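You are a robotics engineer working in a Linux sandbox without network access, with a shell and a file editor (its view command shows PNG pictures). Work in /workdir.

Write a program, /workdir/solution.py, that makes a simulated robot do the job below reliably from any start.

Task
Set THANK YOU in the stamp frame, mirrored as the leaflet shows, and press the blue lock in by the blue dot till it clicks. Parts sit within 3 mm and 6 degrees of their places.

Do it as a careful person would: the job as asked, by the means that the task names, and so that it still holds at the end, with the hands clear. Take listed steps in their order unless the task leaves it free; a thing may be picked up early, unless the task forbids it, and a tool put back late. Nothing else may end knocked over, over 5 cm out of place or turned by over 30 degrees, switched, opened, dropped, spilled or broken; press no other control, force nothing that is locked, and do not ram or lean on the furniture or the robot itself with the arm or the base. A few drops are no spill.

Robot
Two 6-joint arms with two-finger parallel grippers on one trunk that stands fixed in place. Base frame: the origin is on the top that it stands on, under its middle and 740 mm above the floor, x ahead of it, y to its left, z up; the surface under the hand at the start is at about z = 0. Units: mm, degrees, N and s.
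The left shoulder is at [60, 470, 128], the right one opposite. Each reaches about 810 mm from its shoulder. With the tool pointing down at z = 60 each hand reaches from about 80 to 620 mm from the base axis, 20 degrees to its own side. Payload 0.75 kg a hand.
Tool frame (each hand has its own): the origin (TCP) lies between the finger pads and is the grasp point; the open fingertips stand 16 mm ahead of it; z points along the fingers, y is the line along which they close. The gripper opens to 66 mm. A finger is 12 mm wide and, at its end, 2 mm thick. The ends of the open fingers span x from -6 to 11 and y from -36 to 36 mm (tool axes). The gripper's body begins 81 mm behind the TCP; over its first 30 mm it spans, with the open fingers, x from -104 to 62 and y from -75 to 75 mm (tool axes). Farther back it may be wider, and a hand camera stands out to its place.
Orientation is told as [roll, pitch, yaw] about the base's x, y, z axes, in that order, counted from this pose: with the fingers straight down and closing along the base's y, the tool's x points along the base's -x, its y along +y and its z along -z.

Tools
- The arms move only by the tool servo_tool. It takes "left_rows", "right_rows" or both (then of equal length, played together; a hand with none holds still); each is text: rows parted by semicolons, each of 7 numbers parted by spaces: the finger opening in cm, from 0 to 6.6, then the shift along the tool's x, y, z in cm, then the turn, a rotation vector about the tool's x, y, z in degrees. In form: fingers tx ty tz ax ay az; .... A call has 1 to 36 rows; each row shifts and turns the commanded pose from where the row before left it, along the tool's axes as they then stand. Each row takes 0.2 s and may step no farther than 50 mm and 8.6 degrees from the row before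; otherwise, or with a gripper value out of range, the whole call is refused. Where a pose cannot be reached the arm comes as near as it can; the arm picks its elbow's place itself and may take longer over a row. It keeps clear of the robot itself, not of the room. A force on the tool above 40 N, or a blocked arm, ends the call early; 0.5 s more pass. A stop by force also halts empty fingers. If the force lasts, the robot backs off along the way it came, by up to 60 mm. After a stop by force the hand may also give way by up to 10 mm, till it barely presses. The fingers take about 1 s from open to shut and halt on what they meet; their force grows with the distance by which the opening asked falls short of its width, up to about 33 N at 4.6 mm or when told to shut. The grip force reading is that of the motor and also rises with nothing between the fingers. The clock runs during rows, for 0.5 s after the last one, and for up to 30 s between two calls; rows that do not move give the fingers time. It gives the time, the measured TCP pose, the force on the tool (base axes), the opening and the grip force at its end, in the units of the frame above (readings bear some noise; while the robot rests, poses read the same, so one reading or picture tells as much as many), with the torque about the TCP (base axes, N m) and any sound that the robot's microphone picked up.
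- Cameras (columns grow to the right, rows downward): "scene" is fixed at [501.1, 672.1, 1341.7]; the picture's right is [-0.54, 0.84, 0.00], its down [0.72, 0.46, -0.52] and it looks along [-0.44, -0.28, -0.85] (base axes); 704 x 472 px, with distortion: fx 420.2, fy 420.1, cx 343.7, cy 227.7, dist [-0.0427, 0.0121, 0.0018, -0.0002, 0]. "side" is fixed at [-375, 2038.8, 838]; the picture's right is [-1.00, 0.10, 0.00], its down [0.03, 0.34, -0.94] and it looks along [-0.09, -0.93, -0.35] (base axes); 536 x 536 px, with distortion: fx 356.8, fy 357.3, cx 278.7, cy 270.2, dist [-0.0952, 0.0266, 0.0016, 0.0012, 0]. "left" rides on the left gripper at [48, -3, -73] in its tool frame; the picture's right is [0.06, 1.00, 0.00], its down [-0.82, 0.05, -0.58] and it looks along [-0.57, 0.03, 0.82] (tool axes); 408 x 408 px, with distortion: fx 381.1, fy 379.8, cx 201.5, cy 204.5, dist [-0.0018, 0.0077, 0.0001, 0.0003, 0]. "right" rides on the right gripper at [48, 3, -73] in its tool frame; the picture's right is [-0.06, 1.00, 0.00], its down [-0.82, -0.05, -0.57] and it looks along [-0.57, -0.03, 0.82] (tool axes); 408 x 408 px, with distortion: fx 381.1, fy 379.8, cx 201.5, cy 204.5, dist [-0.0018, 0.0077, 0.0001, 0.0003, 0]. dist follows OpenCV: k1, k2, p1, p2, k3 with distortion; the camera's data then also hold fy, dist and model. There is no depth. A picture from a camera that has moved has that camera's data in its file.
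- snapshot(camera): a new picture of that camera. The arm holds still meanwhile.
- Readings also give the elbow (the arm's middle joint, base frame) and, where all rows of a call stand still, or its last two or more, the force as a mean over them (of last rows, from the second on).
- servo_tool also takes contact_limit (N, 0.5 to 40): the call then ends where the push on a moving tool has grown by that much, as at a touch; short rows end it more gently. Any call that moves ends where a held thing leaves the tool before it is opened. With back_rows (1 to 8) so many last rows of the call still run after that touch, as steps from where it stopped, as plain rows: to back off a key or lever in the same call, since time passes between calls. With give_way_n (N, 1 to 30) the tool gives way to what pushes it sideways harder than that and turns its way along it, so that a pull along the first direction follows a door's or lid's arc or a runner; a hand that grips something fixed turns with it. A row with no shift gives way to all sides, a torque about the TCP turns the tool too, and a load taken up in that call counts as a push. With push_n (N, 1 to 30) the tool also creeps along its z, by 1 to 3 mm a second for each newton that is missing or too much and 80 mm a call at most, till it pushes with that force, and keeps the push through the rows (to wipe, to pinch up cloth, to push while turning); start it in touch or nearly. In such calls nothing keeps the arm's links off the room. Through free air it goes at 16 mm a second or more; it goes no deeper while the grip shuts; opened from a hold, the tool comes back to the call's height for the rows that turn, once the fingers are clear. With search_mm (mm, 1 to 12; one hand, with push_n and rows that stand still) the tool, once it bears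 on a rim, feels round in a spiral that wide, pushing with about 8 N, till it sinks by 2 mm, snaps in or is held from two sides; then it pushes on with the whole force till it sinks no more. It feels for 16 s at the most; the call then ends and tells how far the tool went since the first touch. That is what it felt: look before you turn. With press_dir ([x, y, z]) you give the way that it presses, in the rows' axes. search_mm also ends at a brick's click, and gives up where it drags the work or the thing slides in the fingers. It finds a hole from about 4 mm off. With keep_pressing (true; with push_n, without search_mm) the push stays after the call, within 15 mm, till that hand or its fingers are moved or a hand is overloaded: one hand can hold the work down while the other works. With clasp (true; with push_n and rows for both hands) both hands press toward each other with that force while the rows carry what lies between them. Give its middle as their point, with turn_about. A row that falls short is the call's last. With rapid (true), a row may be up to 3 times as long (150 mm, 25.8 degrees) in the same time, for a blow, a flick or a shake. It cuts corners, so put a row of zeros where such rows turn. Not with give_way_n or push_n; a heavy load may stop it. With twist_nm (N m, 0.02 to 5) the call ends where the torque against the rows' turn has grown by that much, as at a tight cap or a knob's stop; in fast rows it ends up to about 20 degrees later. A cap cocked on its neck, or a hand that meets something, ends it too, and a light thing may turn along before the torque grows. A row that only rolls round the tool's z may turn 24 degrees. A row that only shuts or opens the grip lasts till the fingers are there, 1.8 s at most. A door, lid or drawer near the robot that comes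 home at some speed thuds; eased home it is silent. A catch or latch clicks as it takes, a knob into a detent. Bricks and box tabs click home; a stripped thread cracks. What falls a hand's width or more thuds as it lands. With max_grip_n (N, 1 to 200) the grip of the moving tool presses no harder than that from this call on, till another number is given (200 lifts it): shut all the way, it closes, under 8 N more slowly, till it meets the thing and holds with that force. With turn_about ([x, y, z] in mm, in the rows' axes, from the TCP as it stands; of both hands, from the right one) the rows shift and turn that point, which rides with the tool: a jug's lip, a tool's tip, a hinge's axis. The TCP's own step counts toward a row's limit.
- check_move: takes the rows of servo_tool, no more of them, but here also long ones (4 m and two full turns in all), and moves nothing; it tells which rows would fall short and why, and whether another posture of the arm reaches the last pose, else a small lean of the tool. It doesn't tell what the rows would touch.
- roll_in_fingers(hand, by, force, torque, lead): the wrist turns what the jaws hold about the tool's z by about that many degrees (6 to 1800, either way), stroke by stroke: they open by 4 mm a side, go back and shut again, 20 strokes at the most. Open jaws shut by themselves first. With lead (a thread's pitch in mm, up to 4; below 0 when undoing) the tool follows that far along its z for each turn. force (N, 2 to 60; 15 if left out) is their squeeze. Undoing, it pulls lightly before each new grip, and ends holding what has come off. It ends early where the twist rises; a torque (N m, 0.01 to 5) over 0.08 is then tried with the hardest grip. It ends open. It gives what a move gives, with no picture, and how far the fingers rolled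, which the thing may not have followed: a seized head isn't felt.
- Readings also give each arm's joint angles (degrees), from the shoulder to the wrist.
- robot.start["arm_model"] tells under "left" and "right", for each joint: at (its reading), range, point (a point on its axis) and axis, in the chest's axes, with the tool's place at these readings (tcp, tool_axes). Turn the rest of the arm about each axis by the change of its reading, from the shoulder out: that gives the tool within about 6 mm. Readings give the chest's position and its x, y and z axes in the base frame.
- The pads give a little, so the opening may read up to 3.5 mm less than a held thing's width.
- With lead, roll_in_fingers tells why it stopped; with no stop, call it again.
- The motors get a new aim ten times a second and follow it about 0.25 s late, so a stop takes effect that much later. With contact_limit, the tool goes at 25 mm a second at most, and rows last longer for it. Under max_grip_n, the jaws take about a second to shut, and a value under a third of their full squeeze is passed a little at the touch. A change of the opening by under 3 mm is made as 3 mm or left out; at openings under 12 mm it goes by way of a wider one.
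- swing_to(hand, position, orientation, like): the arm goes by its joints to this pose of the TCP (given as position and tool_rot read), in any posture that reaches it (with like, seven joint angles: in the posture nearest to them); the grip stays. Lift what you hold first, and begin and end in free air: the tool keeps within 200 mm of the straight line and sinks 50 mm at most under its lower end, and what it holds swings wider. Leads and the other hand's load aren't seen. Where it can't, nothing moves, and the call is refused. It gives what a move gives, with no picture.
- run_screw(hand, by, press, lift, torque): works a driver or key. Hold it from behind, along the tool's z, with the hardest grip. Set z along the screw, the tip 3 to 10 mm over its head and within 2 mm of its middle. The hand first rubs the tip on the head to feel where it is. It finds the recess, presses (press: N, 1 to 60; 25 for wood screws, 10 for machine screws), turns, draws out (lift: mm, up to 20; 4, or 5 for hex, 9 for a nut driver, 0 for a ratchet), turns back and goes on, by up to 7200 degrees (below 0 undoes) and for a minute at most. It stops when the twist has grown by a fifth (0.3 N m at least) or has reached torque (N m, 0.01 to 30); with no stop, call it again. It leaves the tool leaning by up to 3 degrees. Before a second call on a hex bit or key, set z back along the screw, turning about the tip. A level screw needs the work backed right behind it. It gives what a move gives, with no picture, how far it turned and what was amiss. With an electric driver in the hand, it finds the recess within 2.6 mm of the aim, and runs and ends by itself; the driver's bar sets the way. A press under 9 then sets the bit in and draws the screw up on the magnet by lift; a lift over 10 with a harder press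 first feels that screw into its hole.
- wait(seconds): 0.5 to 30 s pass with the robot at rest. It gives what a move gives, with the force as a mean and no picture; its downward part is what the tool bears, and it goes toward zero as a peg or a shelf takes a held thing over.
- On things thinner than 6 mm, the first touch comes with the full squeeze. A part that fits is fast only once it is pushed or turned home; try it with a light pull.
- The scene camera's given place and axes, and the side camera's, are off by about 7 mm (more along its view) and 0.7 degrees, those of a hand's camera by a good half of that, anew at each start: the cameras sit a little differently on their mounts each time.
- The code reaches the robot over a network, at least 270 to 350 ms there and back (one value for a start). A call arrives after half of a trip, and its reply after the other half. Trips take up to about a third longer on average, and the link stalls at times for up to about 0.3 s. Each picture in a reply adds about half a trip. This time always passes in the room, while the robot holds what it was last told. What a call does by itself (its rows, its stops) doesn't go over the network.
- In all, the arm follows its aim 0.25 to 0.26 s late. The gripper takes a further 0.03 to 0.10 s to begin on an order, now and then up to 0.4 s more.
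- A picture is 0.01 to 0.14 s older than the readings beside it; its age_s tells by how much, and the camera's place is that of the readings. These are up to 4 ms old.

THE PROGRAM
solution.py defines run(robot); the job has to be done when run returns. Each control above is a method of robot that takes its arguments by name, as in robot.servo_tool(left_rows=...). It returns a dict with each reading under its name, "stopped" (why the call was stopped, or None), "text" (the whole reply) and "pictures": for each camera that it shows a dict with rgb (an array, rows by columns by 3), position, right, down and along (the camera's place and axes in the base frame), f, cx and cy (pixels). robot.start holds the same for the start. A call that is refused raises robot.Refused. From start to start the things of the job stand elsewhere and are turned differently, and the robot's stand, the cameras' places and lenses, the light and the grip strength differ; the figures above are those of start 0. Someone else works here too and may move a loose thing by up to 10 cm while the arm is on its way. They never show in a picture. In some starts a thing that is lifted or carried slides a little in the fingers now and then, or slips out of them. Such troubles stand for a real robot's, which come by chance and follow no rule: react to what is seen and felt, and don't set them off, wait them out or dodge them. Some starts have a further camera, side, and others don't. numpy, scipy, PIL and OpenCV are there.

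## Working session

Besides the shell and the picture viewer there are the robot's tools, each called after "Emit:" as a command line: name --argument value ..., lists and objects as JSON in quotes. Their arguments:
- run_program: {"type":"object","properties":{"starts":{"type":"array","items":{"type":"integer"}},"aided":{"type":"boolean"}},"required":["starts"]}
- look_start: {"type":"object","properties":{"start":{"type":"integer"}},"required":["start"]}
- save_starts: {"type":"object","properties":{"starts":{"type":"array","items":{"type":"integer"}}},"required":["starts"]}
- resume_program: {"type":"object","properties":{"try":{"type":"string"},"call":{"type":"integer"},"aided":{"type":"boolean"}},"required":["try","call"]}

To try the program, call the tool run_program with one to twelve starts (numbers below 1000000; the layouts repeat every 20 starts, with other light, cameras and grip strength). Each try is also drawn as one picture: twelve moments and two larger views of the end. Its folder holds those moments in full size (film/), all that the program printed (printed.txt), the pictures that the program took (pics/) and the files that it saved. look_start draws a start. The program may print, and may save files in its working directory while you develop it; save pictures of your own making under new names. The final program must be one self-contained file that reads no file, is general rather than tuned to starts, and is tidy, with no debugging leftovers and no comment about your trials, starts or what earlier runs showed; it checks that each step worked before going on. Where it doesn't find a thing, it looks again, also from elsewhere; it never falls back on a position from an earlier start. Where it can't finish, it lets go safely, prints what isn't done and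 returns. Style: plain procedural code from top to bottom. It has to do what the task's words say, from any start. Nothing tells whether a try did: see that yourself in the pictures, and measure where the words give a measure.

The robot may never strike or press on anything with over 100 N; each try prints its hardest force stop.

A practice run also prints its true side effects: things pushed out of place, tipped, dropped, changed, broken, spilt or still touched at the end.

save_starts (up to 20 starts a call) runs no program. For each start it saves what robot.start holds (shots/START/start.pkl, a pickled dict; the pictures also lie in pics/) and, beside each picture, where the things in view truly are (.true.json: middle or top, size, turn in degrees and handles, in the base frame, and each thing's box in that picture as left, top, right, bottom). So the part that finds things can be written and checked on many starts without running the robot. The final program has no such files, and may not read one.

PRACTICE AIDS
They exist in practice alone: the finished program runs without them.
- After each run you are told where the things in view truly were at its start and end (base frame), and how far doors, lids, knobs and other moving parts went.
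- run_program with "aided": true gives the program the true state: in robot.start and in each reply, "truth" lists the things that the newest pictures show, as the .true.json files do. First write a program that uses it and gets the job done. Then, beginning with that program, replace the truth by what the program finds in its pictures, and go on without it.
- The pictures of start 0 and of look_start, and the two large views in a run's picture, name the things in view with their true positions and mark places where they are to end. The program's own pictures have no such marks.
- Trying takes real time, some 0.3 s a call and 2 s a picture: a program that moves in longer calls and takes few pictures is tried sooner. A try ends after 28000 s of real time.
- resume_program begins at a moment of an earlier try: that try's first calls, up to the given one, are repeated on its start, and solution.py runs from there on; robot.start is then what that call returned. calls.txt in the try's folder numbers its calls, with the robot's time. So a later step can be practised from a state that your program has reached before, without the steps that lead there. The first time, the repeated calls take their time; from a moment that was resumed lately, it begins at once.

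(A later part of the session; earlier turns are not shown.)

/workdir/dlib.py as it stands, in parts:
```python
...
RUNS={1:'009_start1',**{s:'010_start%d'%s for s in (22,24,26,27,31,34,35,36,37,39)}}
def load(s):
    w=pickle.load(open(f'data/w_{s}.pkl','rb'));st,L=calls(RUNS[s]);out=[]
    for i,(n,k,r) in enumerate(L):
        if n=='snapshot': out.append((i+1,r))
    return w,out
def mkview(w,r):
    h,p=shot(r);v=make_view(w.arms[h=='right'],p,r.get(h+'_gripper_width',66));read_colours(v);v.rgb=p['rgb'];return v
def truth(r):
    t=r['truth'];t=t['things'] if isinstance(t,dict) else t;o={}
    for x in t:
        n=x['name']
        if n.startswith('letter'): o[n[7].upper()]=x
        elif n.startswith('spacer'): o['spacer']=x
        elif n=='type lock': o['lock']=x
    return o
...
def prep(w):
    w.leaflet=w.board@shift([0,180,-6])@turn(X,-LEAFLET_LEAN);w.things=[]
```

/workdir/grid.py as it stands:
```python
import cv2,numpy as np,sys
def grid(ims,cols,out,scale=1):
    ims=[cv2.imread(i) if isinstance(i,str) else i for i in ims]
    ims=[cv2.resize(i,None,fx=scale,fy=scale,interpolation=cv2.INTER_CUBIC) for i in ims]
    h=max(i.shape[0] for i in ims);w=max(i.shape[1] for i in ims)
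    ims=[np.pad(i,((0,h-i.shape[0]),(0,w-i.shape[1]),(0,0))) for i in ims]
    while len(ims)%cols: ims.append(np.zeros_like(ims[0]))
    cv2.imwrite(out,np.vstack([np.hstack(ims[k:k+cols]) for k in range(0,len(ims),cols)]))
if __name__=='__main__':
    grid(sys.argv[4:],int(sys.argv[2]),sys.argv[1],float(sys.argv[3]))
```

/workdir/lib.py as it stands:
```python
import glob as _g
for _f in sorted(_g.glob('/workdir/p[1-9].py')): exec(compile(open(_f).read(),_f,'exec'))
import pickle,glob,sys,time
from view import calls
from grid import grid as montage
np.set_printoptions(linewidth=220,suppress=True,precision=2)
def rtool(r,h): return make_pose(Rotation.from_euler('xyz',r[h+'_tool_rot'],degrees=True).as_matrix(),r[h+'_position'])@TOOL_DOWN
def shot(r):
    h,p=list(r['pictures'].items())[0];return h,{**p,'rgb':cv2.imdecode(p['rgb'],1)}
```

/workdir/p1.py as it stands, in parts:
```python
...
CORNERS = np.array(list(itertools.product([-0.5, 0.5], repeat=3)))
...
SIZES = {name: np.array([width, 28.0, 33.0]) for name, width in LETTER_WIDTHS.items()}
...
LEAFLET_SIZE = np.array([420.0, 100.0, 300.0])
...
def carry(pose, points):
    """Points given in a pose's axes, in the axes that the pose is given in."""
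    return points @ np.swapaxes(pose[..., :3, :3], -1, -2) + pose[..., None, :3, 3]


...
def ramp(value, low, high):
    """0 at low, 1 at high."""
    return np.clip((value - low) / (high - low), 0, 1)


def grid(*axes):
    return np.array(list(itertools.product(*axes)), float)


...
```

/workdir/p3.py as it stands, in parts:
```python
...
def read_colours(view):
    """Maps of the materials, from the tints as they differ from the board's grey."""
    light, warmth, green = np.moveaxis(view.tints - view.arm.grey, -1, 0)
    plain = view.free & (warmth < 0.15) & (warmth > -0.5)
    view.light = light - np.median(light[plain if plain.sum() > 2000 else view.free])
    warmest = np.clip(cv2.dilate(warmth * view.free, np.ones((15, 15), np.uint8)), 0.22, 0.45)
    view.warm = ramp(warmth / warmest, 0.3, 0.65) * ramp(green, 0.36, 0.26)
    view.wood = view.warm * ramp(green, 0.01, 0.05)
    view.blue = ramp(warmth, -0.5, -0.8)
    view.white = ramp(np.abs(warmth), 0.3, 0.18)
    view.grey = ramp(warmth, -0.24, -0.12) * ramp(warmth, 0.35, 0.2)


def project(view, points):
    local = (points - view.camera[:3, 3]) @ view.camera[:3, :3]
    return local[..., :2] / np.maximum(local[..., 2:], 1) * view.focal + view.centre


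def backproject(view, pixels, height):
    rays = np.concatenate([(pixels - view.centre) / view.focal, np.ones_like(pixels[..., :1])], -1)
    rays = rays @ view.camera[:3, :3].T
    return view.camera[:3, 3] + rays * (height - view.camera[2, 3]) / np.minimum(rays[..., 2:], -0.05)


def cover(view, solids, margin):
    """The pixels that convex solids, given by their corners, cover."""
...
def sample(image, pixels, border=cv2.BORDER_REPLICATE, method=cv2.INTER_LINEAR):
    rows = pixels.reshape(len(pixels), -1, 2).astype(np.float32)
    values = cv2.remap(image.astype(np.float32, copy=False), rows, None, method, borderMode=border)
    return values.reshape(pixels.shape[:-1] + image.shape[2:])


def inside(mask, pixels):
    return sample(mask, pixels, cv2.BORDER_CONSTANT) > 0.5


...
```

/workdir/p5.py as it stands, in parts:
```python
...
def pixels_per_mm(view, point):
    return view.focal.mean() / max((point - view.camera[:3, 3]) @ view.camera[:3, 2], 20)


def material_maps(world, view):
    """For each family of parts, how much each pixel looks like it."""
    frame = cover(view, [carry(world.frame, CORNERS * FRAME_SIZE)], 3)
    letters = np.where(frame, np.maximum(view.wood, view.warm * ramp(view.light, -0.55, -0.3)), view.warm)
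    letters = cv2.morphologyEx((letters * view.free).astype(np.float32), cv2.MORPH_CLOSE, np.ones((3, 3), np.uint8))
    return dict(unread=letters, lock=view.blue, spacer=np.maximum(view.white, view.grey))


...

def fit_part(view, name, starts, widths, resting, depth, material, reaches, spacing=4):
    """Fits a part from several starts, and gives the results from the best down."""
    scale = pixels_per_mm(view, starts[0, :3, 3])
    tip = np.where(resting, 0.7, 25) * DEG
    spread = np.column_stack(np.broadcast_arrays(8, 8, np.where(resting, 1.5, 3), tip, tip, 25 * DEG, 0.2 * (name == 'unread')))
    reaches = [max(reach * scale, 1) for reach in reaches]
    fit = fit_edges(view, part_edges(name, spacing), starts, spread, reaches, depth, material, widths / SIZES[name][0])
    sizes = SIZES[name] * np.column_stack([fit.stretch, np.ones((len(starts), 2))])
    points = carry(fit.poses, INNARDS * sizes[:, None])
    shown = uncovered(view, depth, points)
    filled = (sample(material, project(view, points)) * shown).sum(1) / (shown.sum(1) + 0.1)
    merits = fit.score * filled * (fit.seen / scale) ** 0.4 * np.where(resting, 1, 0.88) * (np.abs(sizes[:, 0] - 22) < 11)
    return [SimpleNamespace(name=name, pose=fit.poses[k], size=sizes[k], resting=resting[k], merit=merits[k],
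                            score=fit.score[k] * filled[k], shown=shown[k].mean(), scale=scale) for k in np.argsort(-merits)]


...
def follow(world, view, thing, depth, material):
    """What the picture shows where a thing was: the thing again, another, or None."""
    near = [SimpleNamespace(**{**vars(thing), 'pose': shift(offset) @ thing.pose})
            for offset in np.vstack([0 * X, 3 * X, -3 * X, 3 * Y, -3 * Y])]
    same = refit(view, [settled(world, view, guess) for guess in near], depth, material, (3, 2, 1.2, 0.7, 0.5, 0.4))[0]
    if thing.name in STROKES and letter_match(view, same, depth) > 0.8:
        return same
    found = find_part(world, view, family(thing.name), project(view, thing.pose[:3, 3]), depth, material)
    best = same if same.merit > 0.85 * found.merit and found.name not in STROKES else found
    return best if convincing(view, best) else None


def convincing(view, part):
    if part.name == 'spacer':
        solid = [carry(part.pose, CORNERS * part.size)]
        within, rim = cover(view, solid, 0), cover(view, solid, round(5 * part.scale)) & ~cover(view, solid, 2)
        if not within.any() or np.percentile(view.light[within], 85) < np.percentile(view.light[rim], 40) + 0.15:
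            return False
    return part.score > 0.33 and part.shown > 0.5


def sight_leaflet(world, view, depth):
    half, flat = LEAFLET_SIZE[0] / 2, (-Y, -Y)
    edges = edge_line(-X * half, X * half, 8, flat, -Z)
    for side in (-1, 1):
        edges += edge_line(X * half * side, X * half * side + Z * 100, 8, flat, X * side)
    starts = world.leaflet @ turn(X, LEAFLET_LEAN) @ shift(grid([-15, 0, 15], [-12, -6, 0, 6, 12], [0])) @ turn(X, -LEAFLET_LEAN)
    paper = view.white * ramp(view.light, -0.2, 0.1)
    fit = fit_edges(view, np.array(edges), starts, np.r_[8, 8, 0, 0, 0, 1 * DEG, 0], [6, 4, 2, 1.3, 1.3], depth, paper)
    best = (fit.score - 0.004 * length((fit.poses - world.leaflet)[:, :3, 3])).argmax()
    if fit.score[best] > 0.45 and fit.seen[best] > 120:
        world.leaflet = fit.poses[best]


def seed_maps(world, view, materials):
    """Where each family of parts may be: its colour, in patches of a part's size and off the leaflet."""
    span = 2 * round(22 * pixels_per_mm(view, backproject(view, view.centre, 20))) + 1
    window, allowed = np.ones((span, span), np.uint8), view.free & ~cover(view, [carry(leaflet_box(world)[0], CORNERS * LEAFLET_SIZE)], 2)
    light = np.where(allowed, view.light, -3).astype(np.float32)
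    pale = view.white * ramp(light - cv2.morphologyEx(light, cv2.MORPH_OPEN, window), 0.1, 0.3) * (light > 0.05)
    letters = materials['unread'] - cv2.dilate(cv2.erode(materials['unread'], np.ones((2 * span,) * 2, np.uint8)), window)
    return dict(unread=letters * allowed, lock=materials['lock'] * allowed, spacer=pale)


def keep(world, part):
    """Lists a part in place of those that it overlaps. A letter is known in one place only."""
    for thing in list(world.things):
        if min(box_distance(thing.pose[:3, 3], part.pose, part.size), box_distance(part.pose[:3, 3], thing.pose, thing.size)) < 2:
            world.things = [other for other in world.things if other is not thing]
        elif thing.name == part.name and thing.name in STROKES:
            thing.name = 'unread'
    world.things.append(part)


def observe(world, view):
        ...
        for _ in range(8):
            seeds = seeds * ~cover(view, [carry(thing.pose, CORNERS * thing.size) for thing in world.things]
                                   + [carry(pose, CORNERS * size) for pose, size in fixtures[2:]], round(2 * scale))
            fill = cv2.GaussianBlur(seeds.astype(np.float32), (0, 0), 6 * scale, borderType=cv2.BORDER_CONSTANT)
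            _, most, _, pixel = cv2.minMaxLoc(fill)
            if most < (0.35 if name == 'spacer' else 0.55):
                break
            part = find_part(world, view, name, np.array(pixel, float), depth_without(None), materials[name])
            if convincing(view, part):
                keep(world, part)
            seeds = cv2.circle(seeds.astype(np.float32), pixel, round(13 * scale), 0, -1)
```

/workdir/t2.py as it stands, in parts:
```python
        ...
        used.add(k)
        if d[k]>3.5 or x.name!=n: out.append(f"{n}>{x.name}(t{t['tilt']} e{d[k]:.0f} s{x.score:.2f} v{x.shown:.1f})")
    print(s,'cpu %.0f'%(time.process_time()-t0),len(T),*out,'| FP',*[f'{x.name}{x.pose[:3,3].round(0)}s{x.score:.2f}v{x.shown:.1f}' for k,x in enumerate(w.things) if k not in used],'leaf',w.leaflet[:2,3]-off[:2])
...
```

View /workdir/v/a.png

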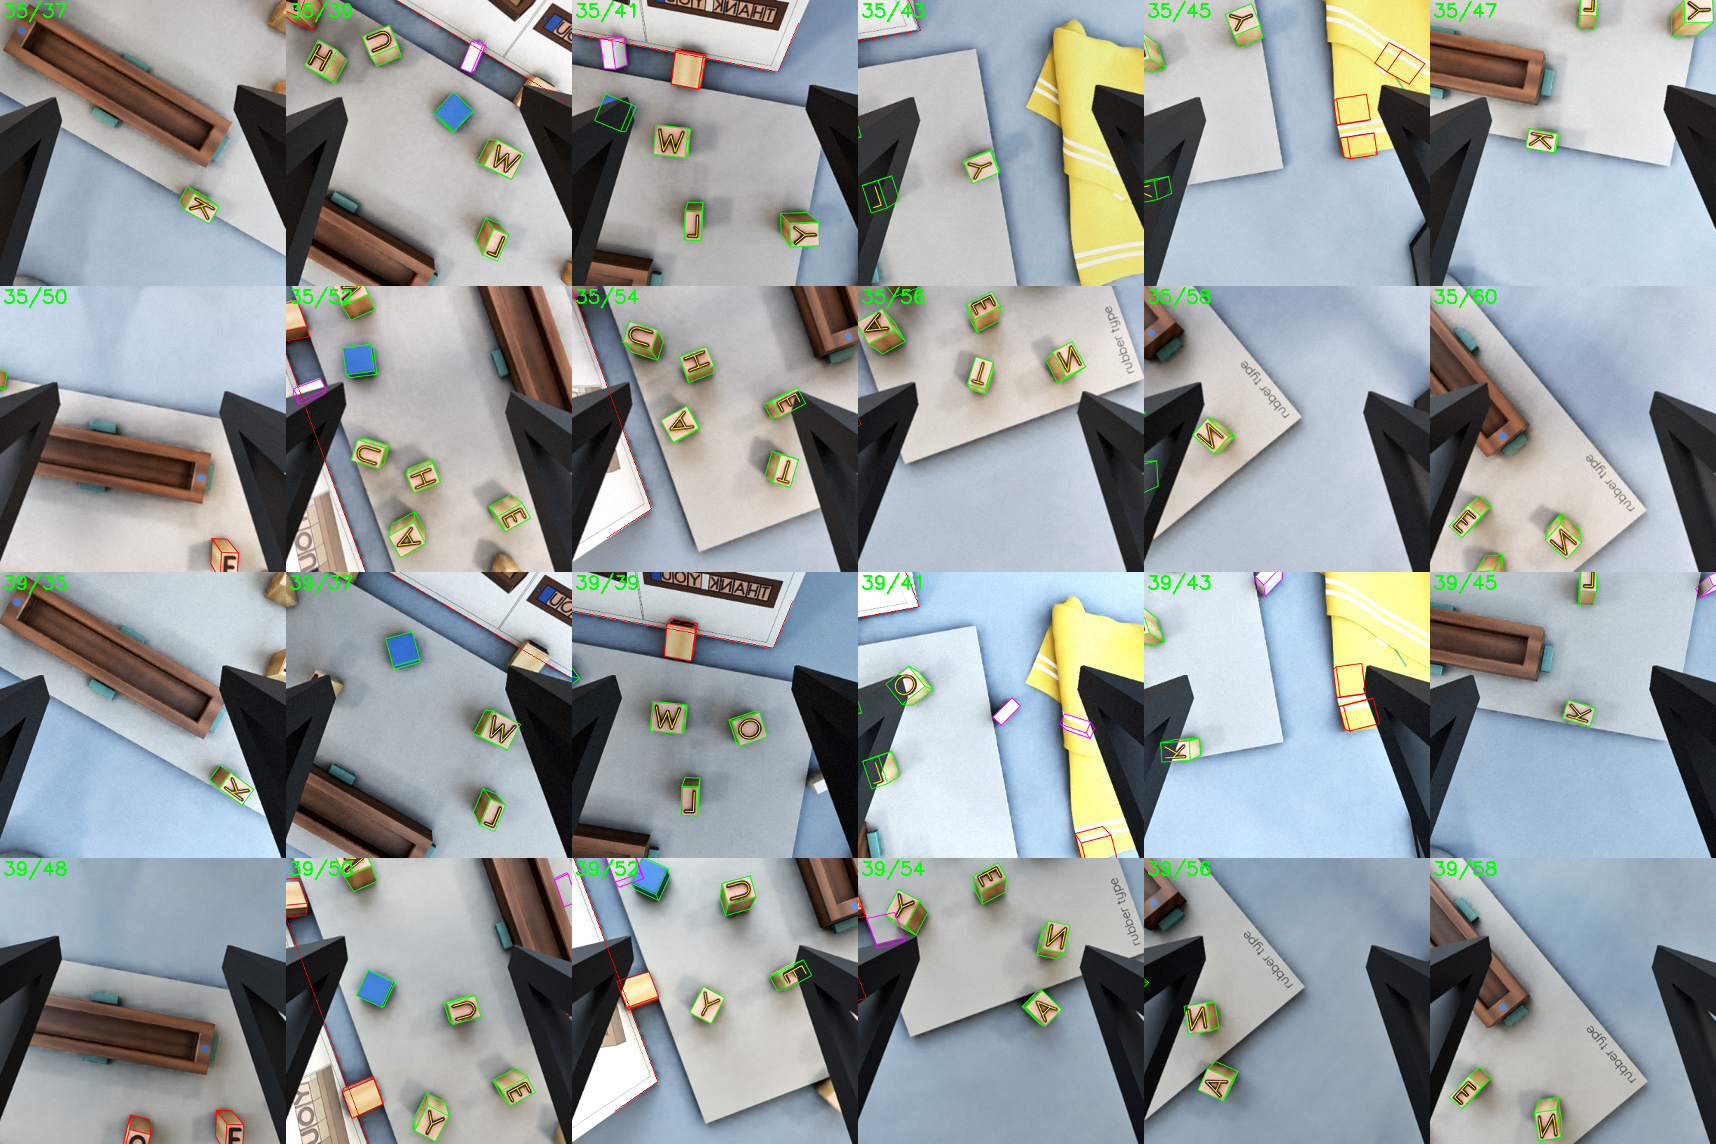

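```bash
cd /workdir && cat > t3.py <<'E'
from dlib import *
ims=[]
for s in RUNS:
    w,S=load(s);prep(w);off=w.frame[:3,3]-[280,30,25];tw=[];wd=[];sp=[]
    for i,r in S[15:]:
        v=mkview(w,r);a=v.tints-v.arm.grey;T=truth(r)
        m=cover(v,[grid([260,400],[-360,-420],[15])],0)&v.free
        if m.sum()>500: q=a[m];q=q[q[:,1]>.3];tw.append(np.c_[q[:,1],q[:,2]/q[:,1]])
        for n,t in T.items():
            c=np.array(t['centre'])+off
            if not inside(v.free,project(v,c+CORNERS*26)[None]).all(): continue
            if len(n)==1:
                m=cover(v,[c+CORNERS*14],0)&(a[...,2]>.03)&(a[...,1]>.25);q=a[m];wd.append(np.c_[q[:,1],q[:,2]/q[:,1]])
            if n=='spacer':
                k=pixels_per_mm(v,c);h=int(k*30);px=project(v,c)
                m=cover(v,[c+CORNERS*14],0);sp.append(np.percentile(v.light[m],85).round(2))
                im=cv2.resize(cv2.getRectSubPix(v.rgb[...,::-1].copy(),(2*h,2*h),tuple(px)),(120,120));cv2.putText(im,f'{s}/{i} {sp[-1]:.2f}',(2,12),0,.45,(0,0,255),1);ims.append(im)
    tw=np.vstack(tw);wd=np.vstack(wd)
    print(s,'towel a',np.percentile(tw[:,0],[5,50]),'ratio',np.percentile(tw[:,1],[2,10,50]),'wood a',np.percentile(wd[:,0],[5,50]),'ratio',np.percentile(wd[:,1],[50,90,99]))
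montage(ims,14,'v/a.png',1)
E
python t3.py
```

```text
1 towel a [0.48 0.71] ratio [0.41 0.42 0.43] wood a [0.3  0.52] ratio [0.19 0.25 0.29]
22 towel a [0.44 0.7 ] ratio [0.34 0.37 0.38] wood a [0.27 0.41] ratio [0.16 0.19 0.21]
24 towel a [0.49 0.65] ratio [0.38 0.4  0.45] wood a [0.27 0.44] ratio [0.16 0.19 0.25]
26 towel a [0.52 0.8 ] ratio [0.37 0.38 0.38] wood a [0.41 0.62] ratio [0.17 0.19 0.22]
27 towel a [0.48 0.78] ratio [0.35 0.37 0.39] wood a [0.38 0.62] ratio [0.16 0.18 0.2 ]
31 towel a [0.41 0.54] ratio [0.39 0.45 0.52] wood a [0.3  0.51] ratio [0.18 0.21 0.23]
34 towel a [0.41 0.59] ratio [0.36 0.37 0.38] wood a [0.26 0.37] ratio [0.16 0.2  0.23]
35 towel a [0.41 0.58] ratio [0.42 0.44 0.45] wood a [0.27 0.42] ratio [0.18 0.2  0.25]
36 towel a [0.43 0.64] ratio [0.4  0.44 0.47] wood a [0.3  0.47] ratio [0.18 0.2  0.22]
37 towel a [0.51 0.83] ratio [0.31 0.36 0.37] wood a [0.33 0.52] ratio [0.16 0.18 0.2 ]
39 towel a [0.42 0.55] ratio [0.36 0.39 0.41] wood a [0.36 0.53] ratio [0.16 0.18 0.22]
```

View /workdir/v/a.png

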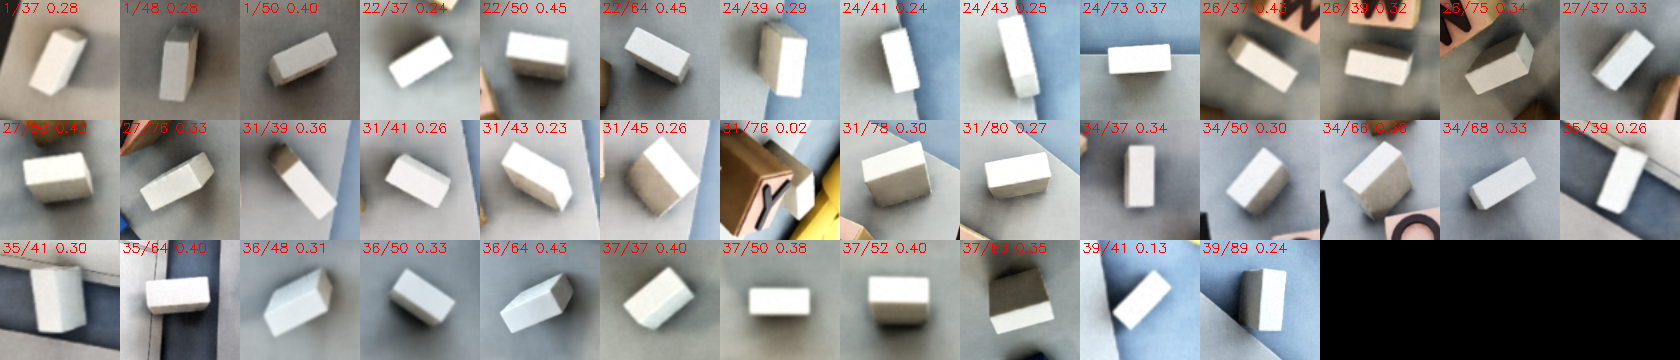

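```bash
cd /workdir && python - <<'E'
s=open('p3.py').read()
s=s.replace("""ramp(warmth / warmest, 0.3, 0.65) * ramp(green, 0.36, 0.26)
""","""ramp(warmth / warmest, 0.3, 0.65) * ramp(green - 0.28 * warmest, 0.03, 0)
    view.yellow = (warmth > 0.25) & (green > 0.3 * warmth) & (view.light > -0.8)
""")
open('p3.py','w').write(s)
s=open('p5.py').read()
s=s.replace("""    return dict(unread=letters, lock=view.blue, spacer=np.maximum(view.white, view.grey))
""","""    return dict(unread=letters, lock=view.blue, spacer=None)
""")
s=s.replace("""    filled = (sample(material, project(view, points)) * shown).sum(1) / (shown.sum(1) + 0.1)
""","""    if name == 'spacer':
        filled = whiteness(view, fit.poses, SIZES[name])
    else:
        filled = (sample(material, project(view, points)) * shown).sum(1) / (shown.sum(1) + 0.1)
""")
s=s.replace("""def fit_part(""","""def whiteness(view, poses, size):
    \"\"\"How much the uppermost face of each box is white, and brighter than what lies beyond its four sides.\"\"\"
    order = (np.abs(poses[:, 2, :3]).argmax(1)[:, None] + [1, 2, 0]) % 3
    axes = np.take_along_axis(np.swapaxes(poses[:, :3, :3], 1, 2), order[..., None], 1)
    axes = axes * np.where(axes[:, 2:, 2:] < 0, -1, 1)
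    rim = np.array([[[a, b, 1][::1] if k else [b, a, 1] for b in (-0.6, 0, 0.6)] for k in (0, 1) for a in (-1, 1)]).reshape(-1, 3)
    inner, outer = [project(view, (rim * size[order][:, None] / 2 + np.trunc(rim) * [out, out, 0]) @ axes + poses[:, None, :3, 3])
                    for out in (-2, 2.5)]
    light = sample(view.light, inner)
    sides = np.sort(ramp((light - sample(view.light, outer)).reshape(-1, 4, 3).mean(2), 0, 0.15), 1)
    return sides[:, 1] * (0.6 + 0.4 * sides[:, 0]) * (sample(view.white, inner) * ramp(light, -0.15, 0.1)).mean(1)


def fit_part(""").replace("[a, b, 1][::1]","[a, b, 1]")
s=s.replace("""    return best if convincing(view, best) else None
""","""    return best if convincing(best) else None
""").replace("if convincing(view, part):","if convincing(part):")
a=s.index("def convincing(");b=s.index("def sight_leaflet")
s=s[:a]+"""def convincing(part):
    return part.score > 0.38 and part.shown > 0.5


"""+s[b:]
a=s.index("def seed_maps(");b=s.index("def keep(")
s=s[:a]+'''def seed_maps(world, view, materials):
    """Where each family of parts may be: its colour, off the leaflet, and for the spacer off the towel's stripes."""
    scale = pixels_per_mm(view, backproject(view, view.centre, 20))
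    small, large = [np.ones((2 * round(size * scale) + 1,) * 2, np.uint8) for size in (2, 20)]
    sheet = carry(world.leaflet, grid(np.linspace(-0.5, 0.5, 9), [0], np.linspace(0, 1, 9)) * LEAFLET_SIZE)
    allowed = view.free & ~cover(view, [sheet], 2)
    towel = cv2.morphologyEx(cv2.morphologyEx(view.yellow.astype(np.uint8), cv2.MORPH_OPEN, small), cv2.MORPH_CLOSE, large)
    light = np.where(allowed, view.light, -3).astype(np.float32)
    pale = view.white * ramp(light - cv2.morphologyEx(light, cv2.MORPH_OPEN, large), 0.08, 0.22) * (light > 0.03) * (towel == 0)
    return dict(unread=materials['unread'] * allowed, lock=materials['lock'] * allowed, spacer=pale)


'''+s[b:]
open('p5.py','w').write(s)
E
sed -i 's/if d\[k\]>3.5 or x.name!=n:/if d[k]>3.5 or x.name!=n and (x.name!="unread" or t["tilt"]==0) or n=="spacer":/' t2.py
python t2.py 22 26 35 39 1 24 27 31 34 36 37
```

```text
22 cpu 9 13 spacer>spacer(t0 e2 s0.77 v1.0) | FP leaf [529.48  36.11]
26 cpu 9 13 spacer>spacer(t0 e1 s0.77 v1.0) | FP leaf [540.53  34.16]
35 cpu 8 13 spacer>spacer(t67 e1 s0.73 v1.0) | FP leaf [530.31  31.5 ]
39 cpu 8 13 spacer>spacer(t0 e1 s0.79 v1.0) T>unread(t73 e4 s0.70 v1.0) | FP leaf [530.7   32.62]
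1 cpu 9 13 spacer>spacer(t0 e0 s0.82 v1.0) | FP leaf [530.32  33.82]
24 cpu 9 13 spacer>spacer(t0 e1 s0.55 v1.0) | FP leaf [526.49  53.7 ]
27 cpu 9 13 spacer>spacer(t0 e0 s0.83 v1.0) | FP unread[ 586. -221.   14.]s0.48v1.0 leaf [538.    28.73]
31 cpu 10 13 spacer>spacer(t0 e0 s0.59 v1.0) | FP leaf [543.06  41.34]
34 cpu 9 13 spacer>spacer(t0 e2 s0.77 v1.0) | FP unread[ 591. -198.   14.]s0.50v1.0 leaf [527.28  35.26]
36 cpu 9 13 spacer>spacer(t0 e1 s0.80 v1.0) | FP leaf [530.25  31.94]
37 cpu 10 13 spacer>spacer(t0 e1 s0.73 v1.0) | FP leaf [537.49  44.03]
```

```bash
cd /workdir && python t2.py 27 34 >/dev/null; python - <<'E'
import pickle,sys
sys.path.insert(0,'/workdir')
from grid import grid
ims=pickle.load(open('/tmp/ims.pkl','rb'))
grid([ims[k] for k in (1,2,3,13,14,15)],6,'/workdir/v/a.png',.7)
E
```

```text
(no output)
```

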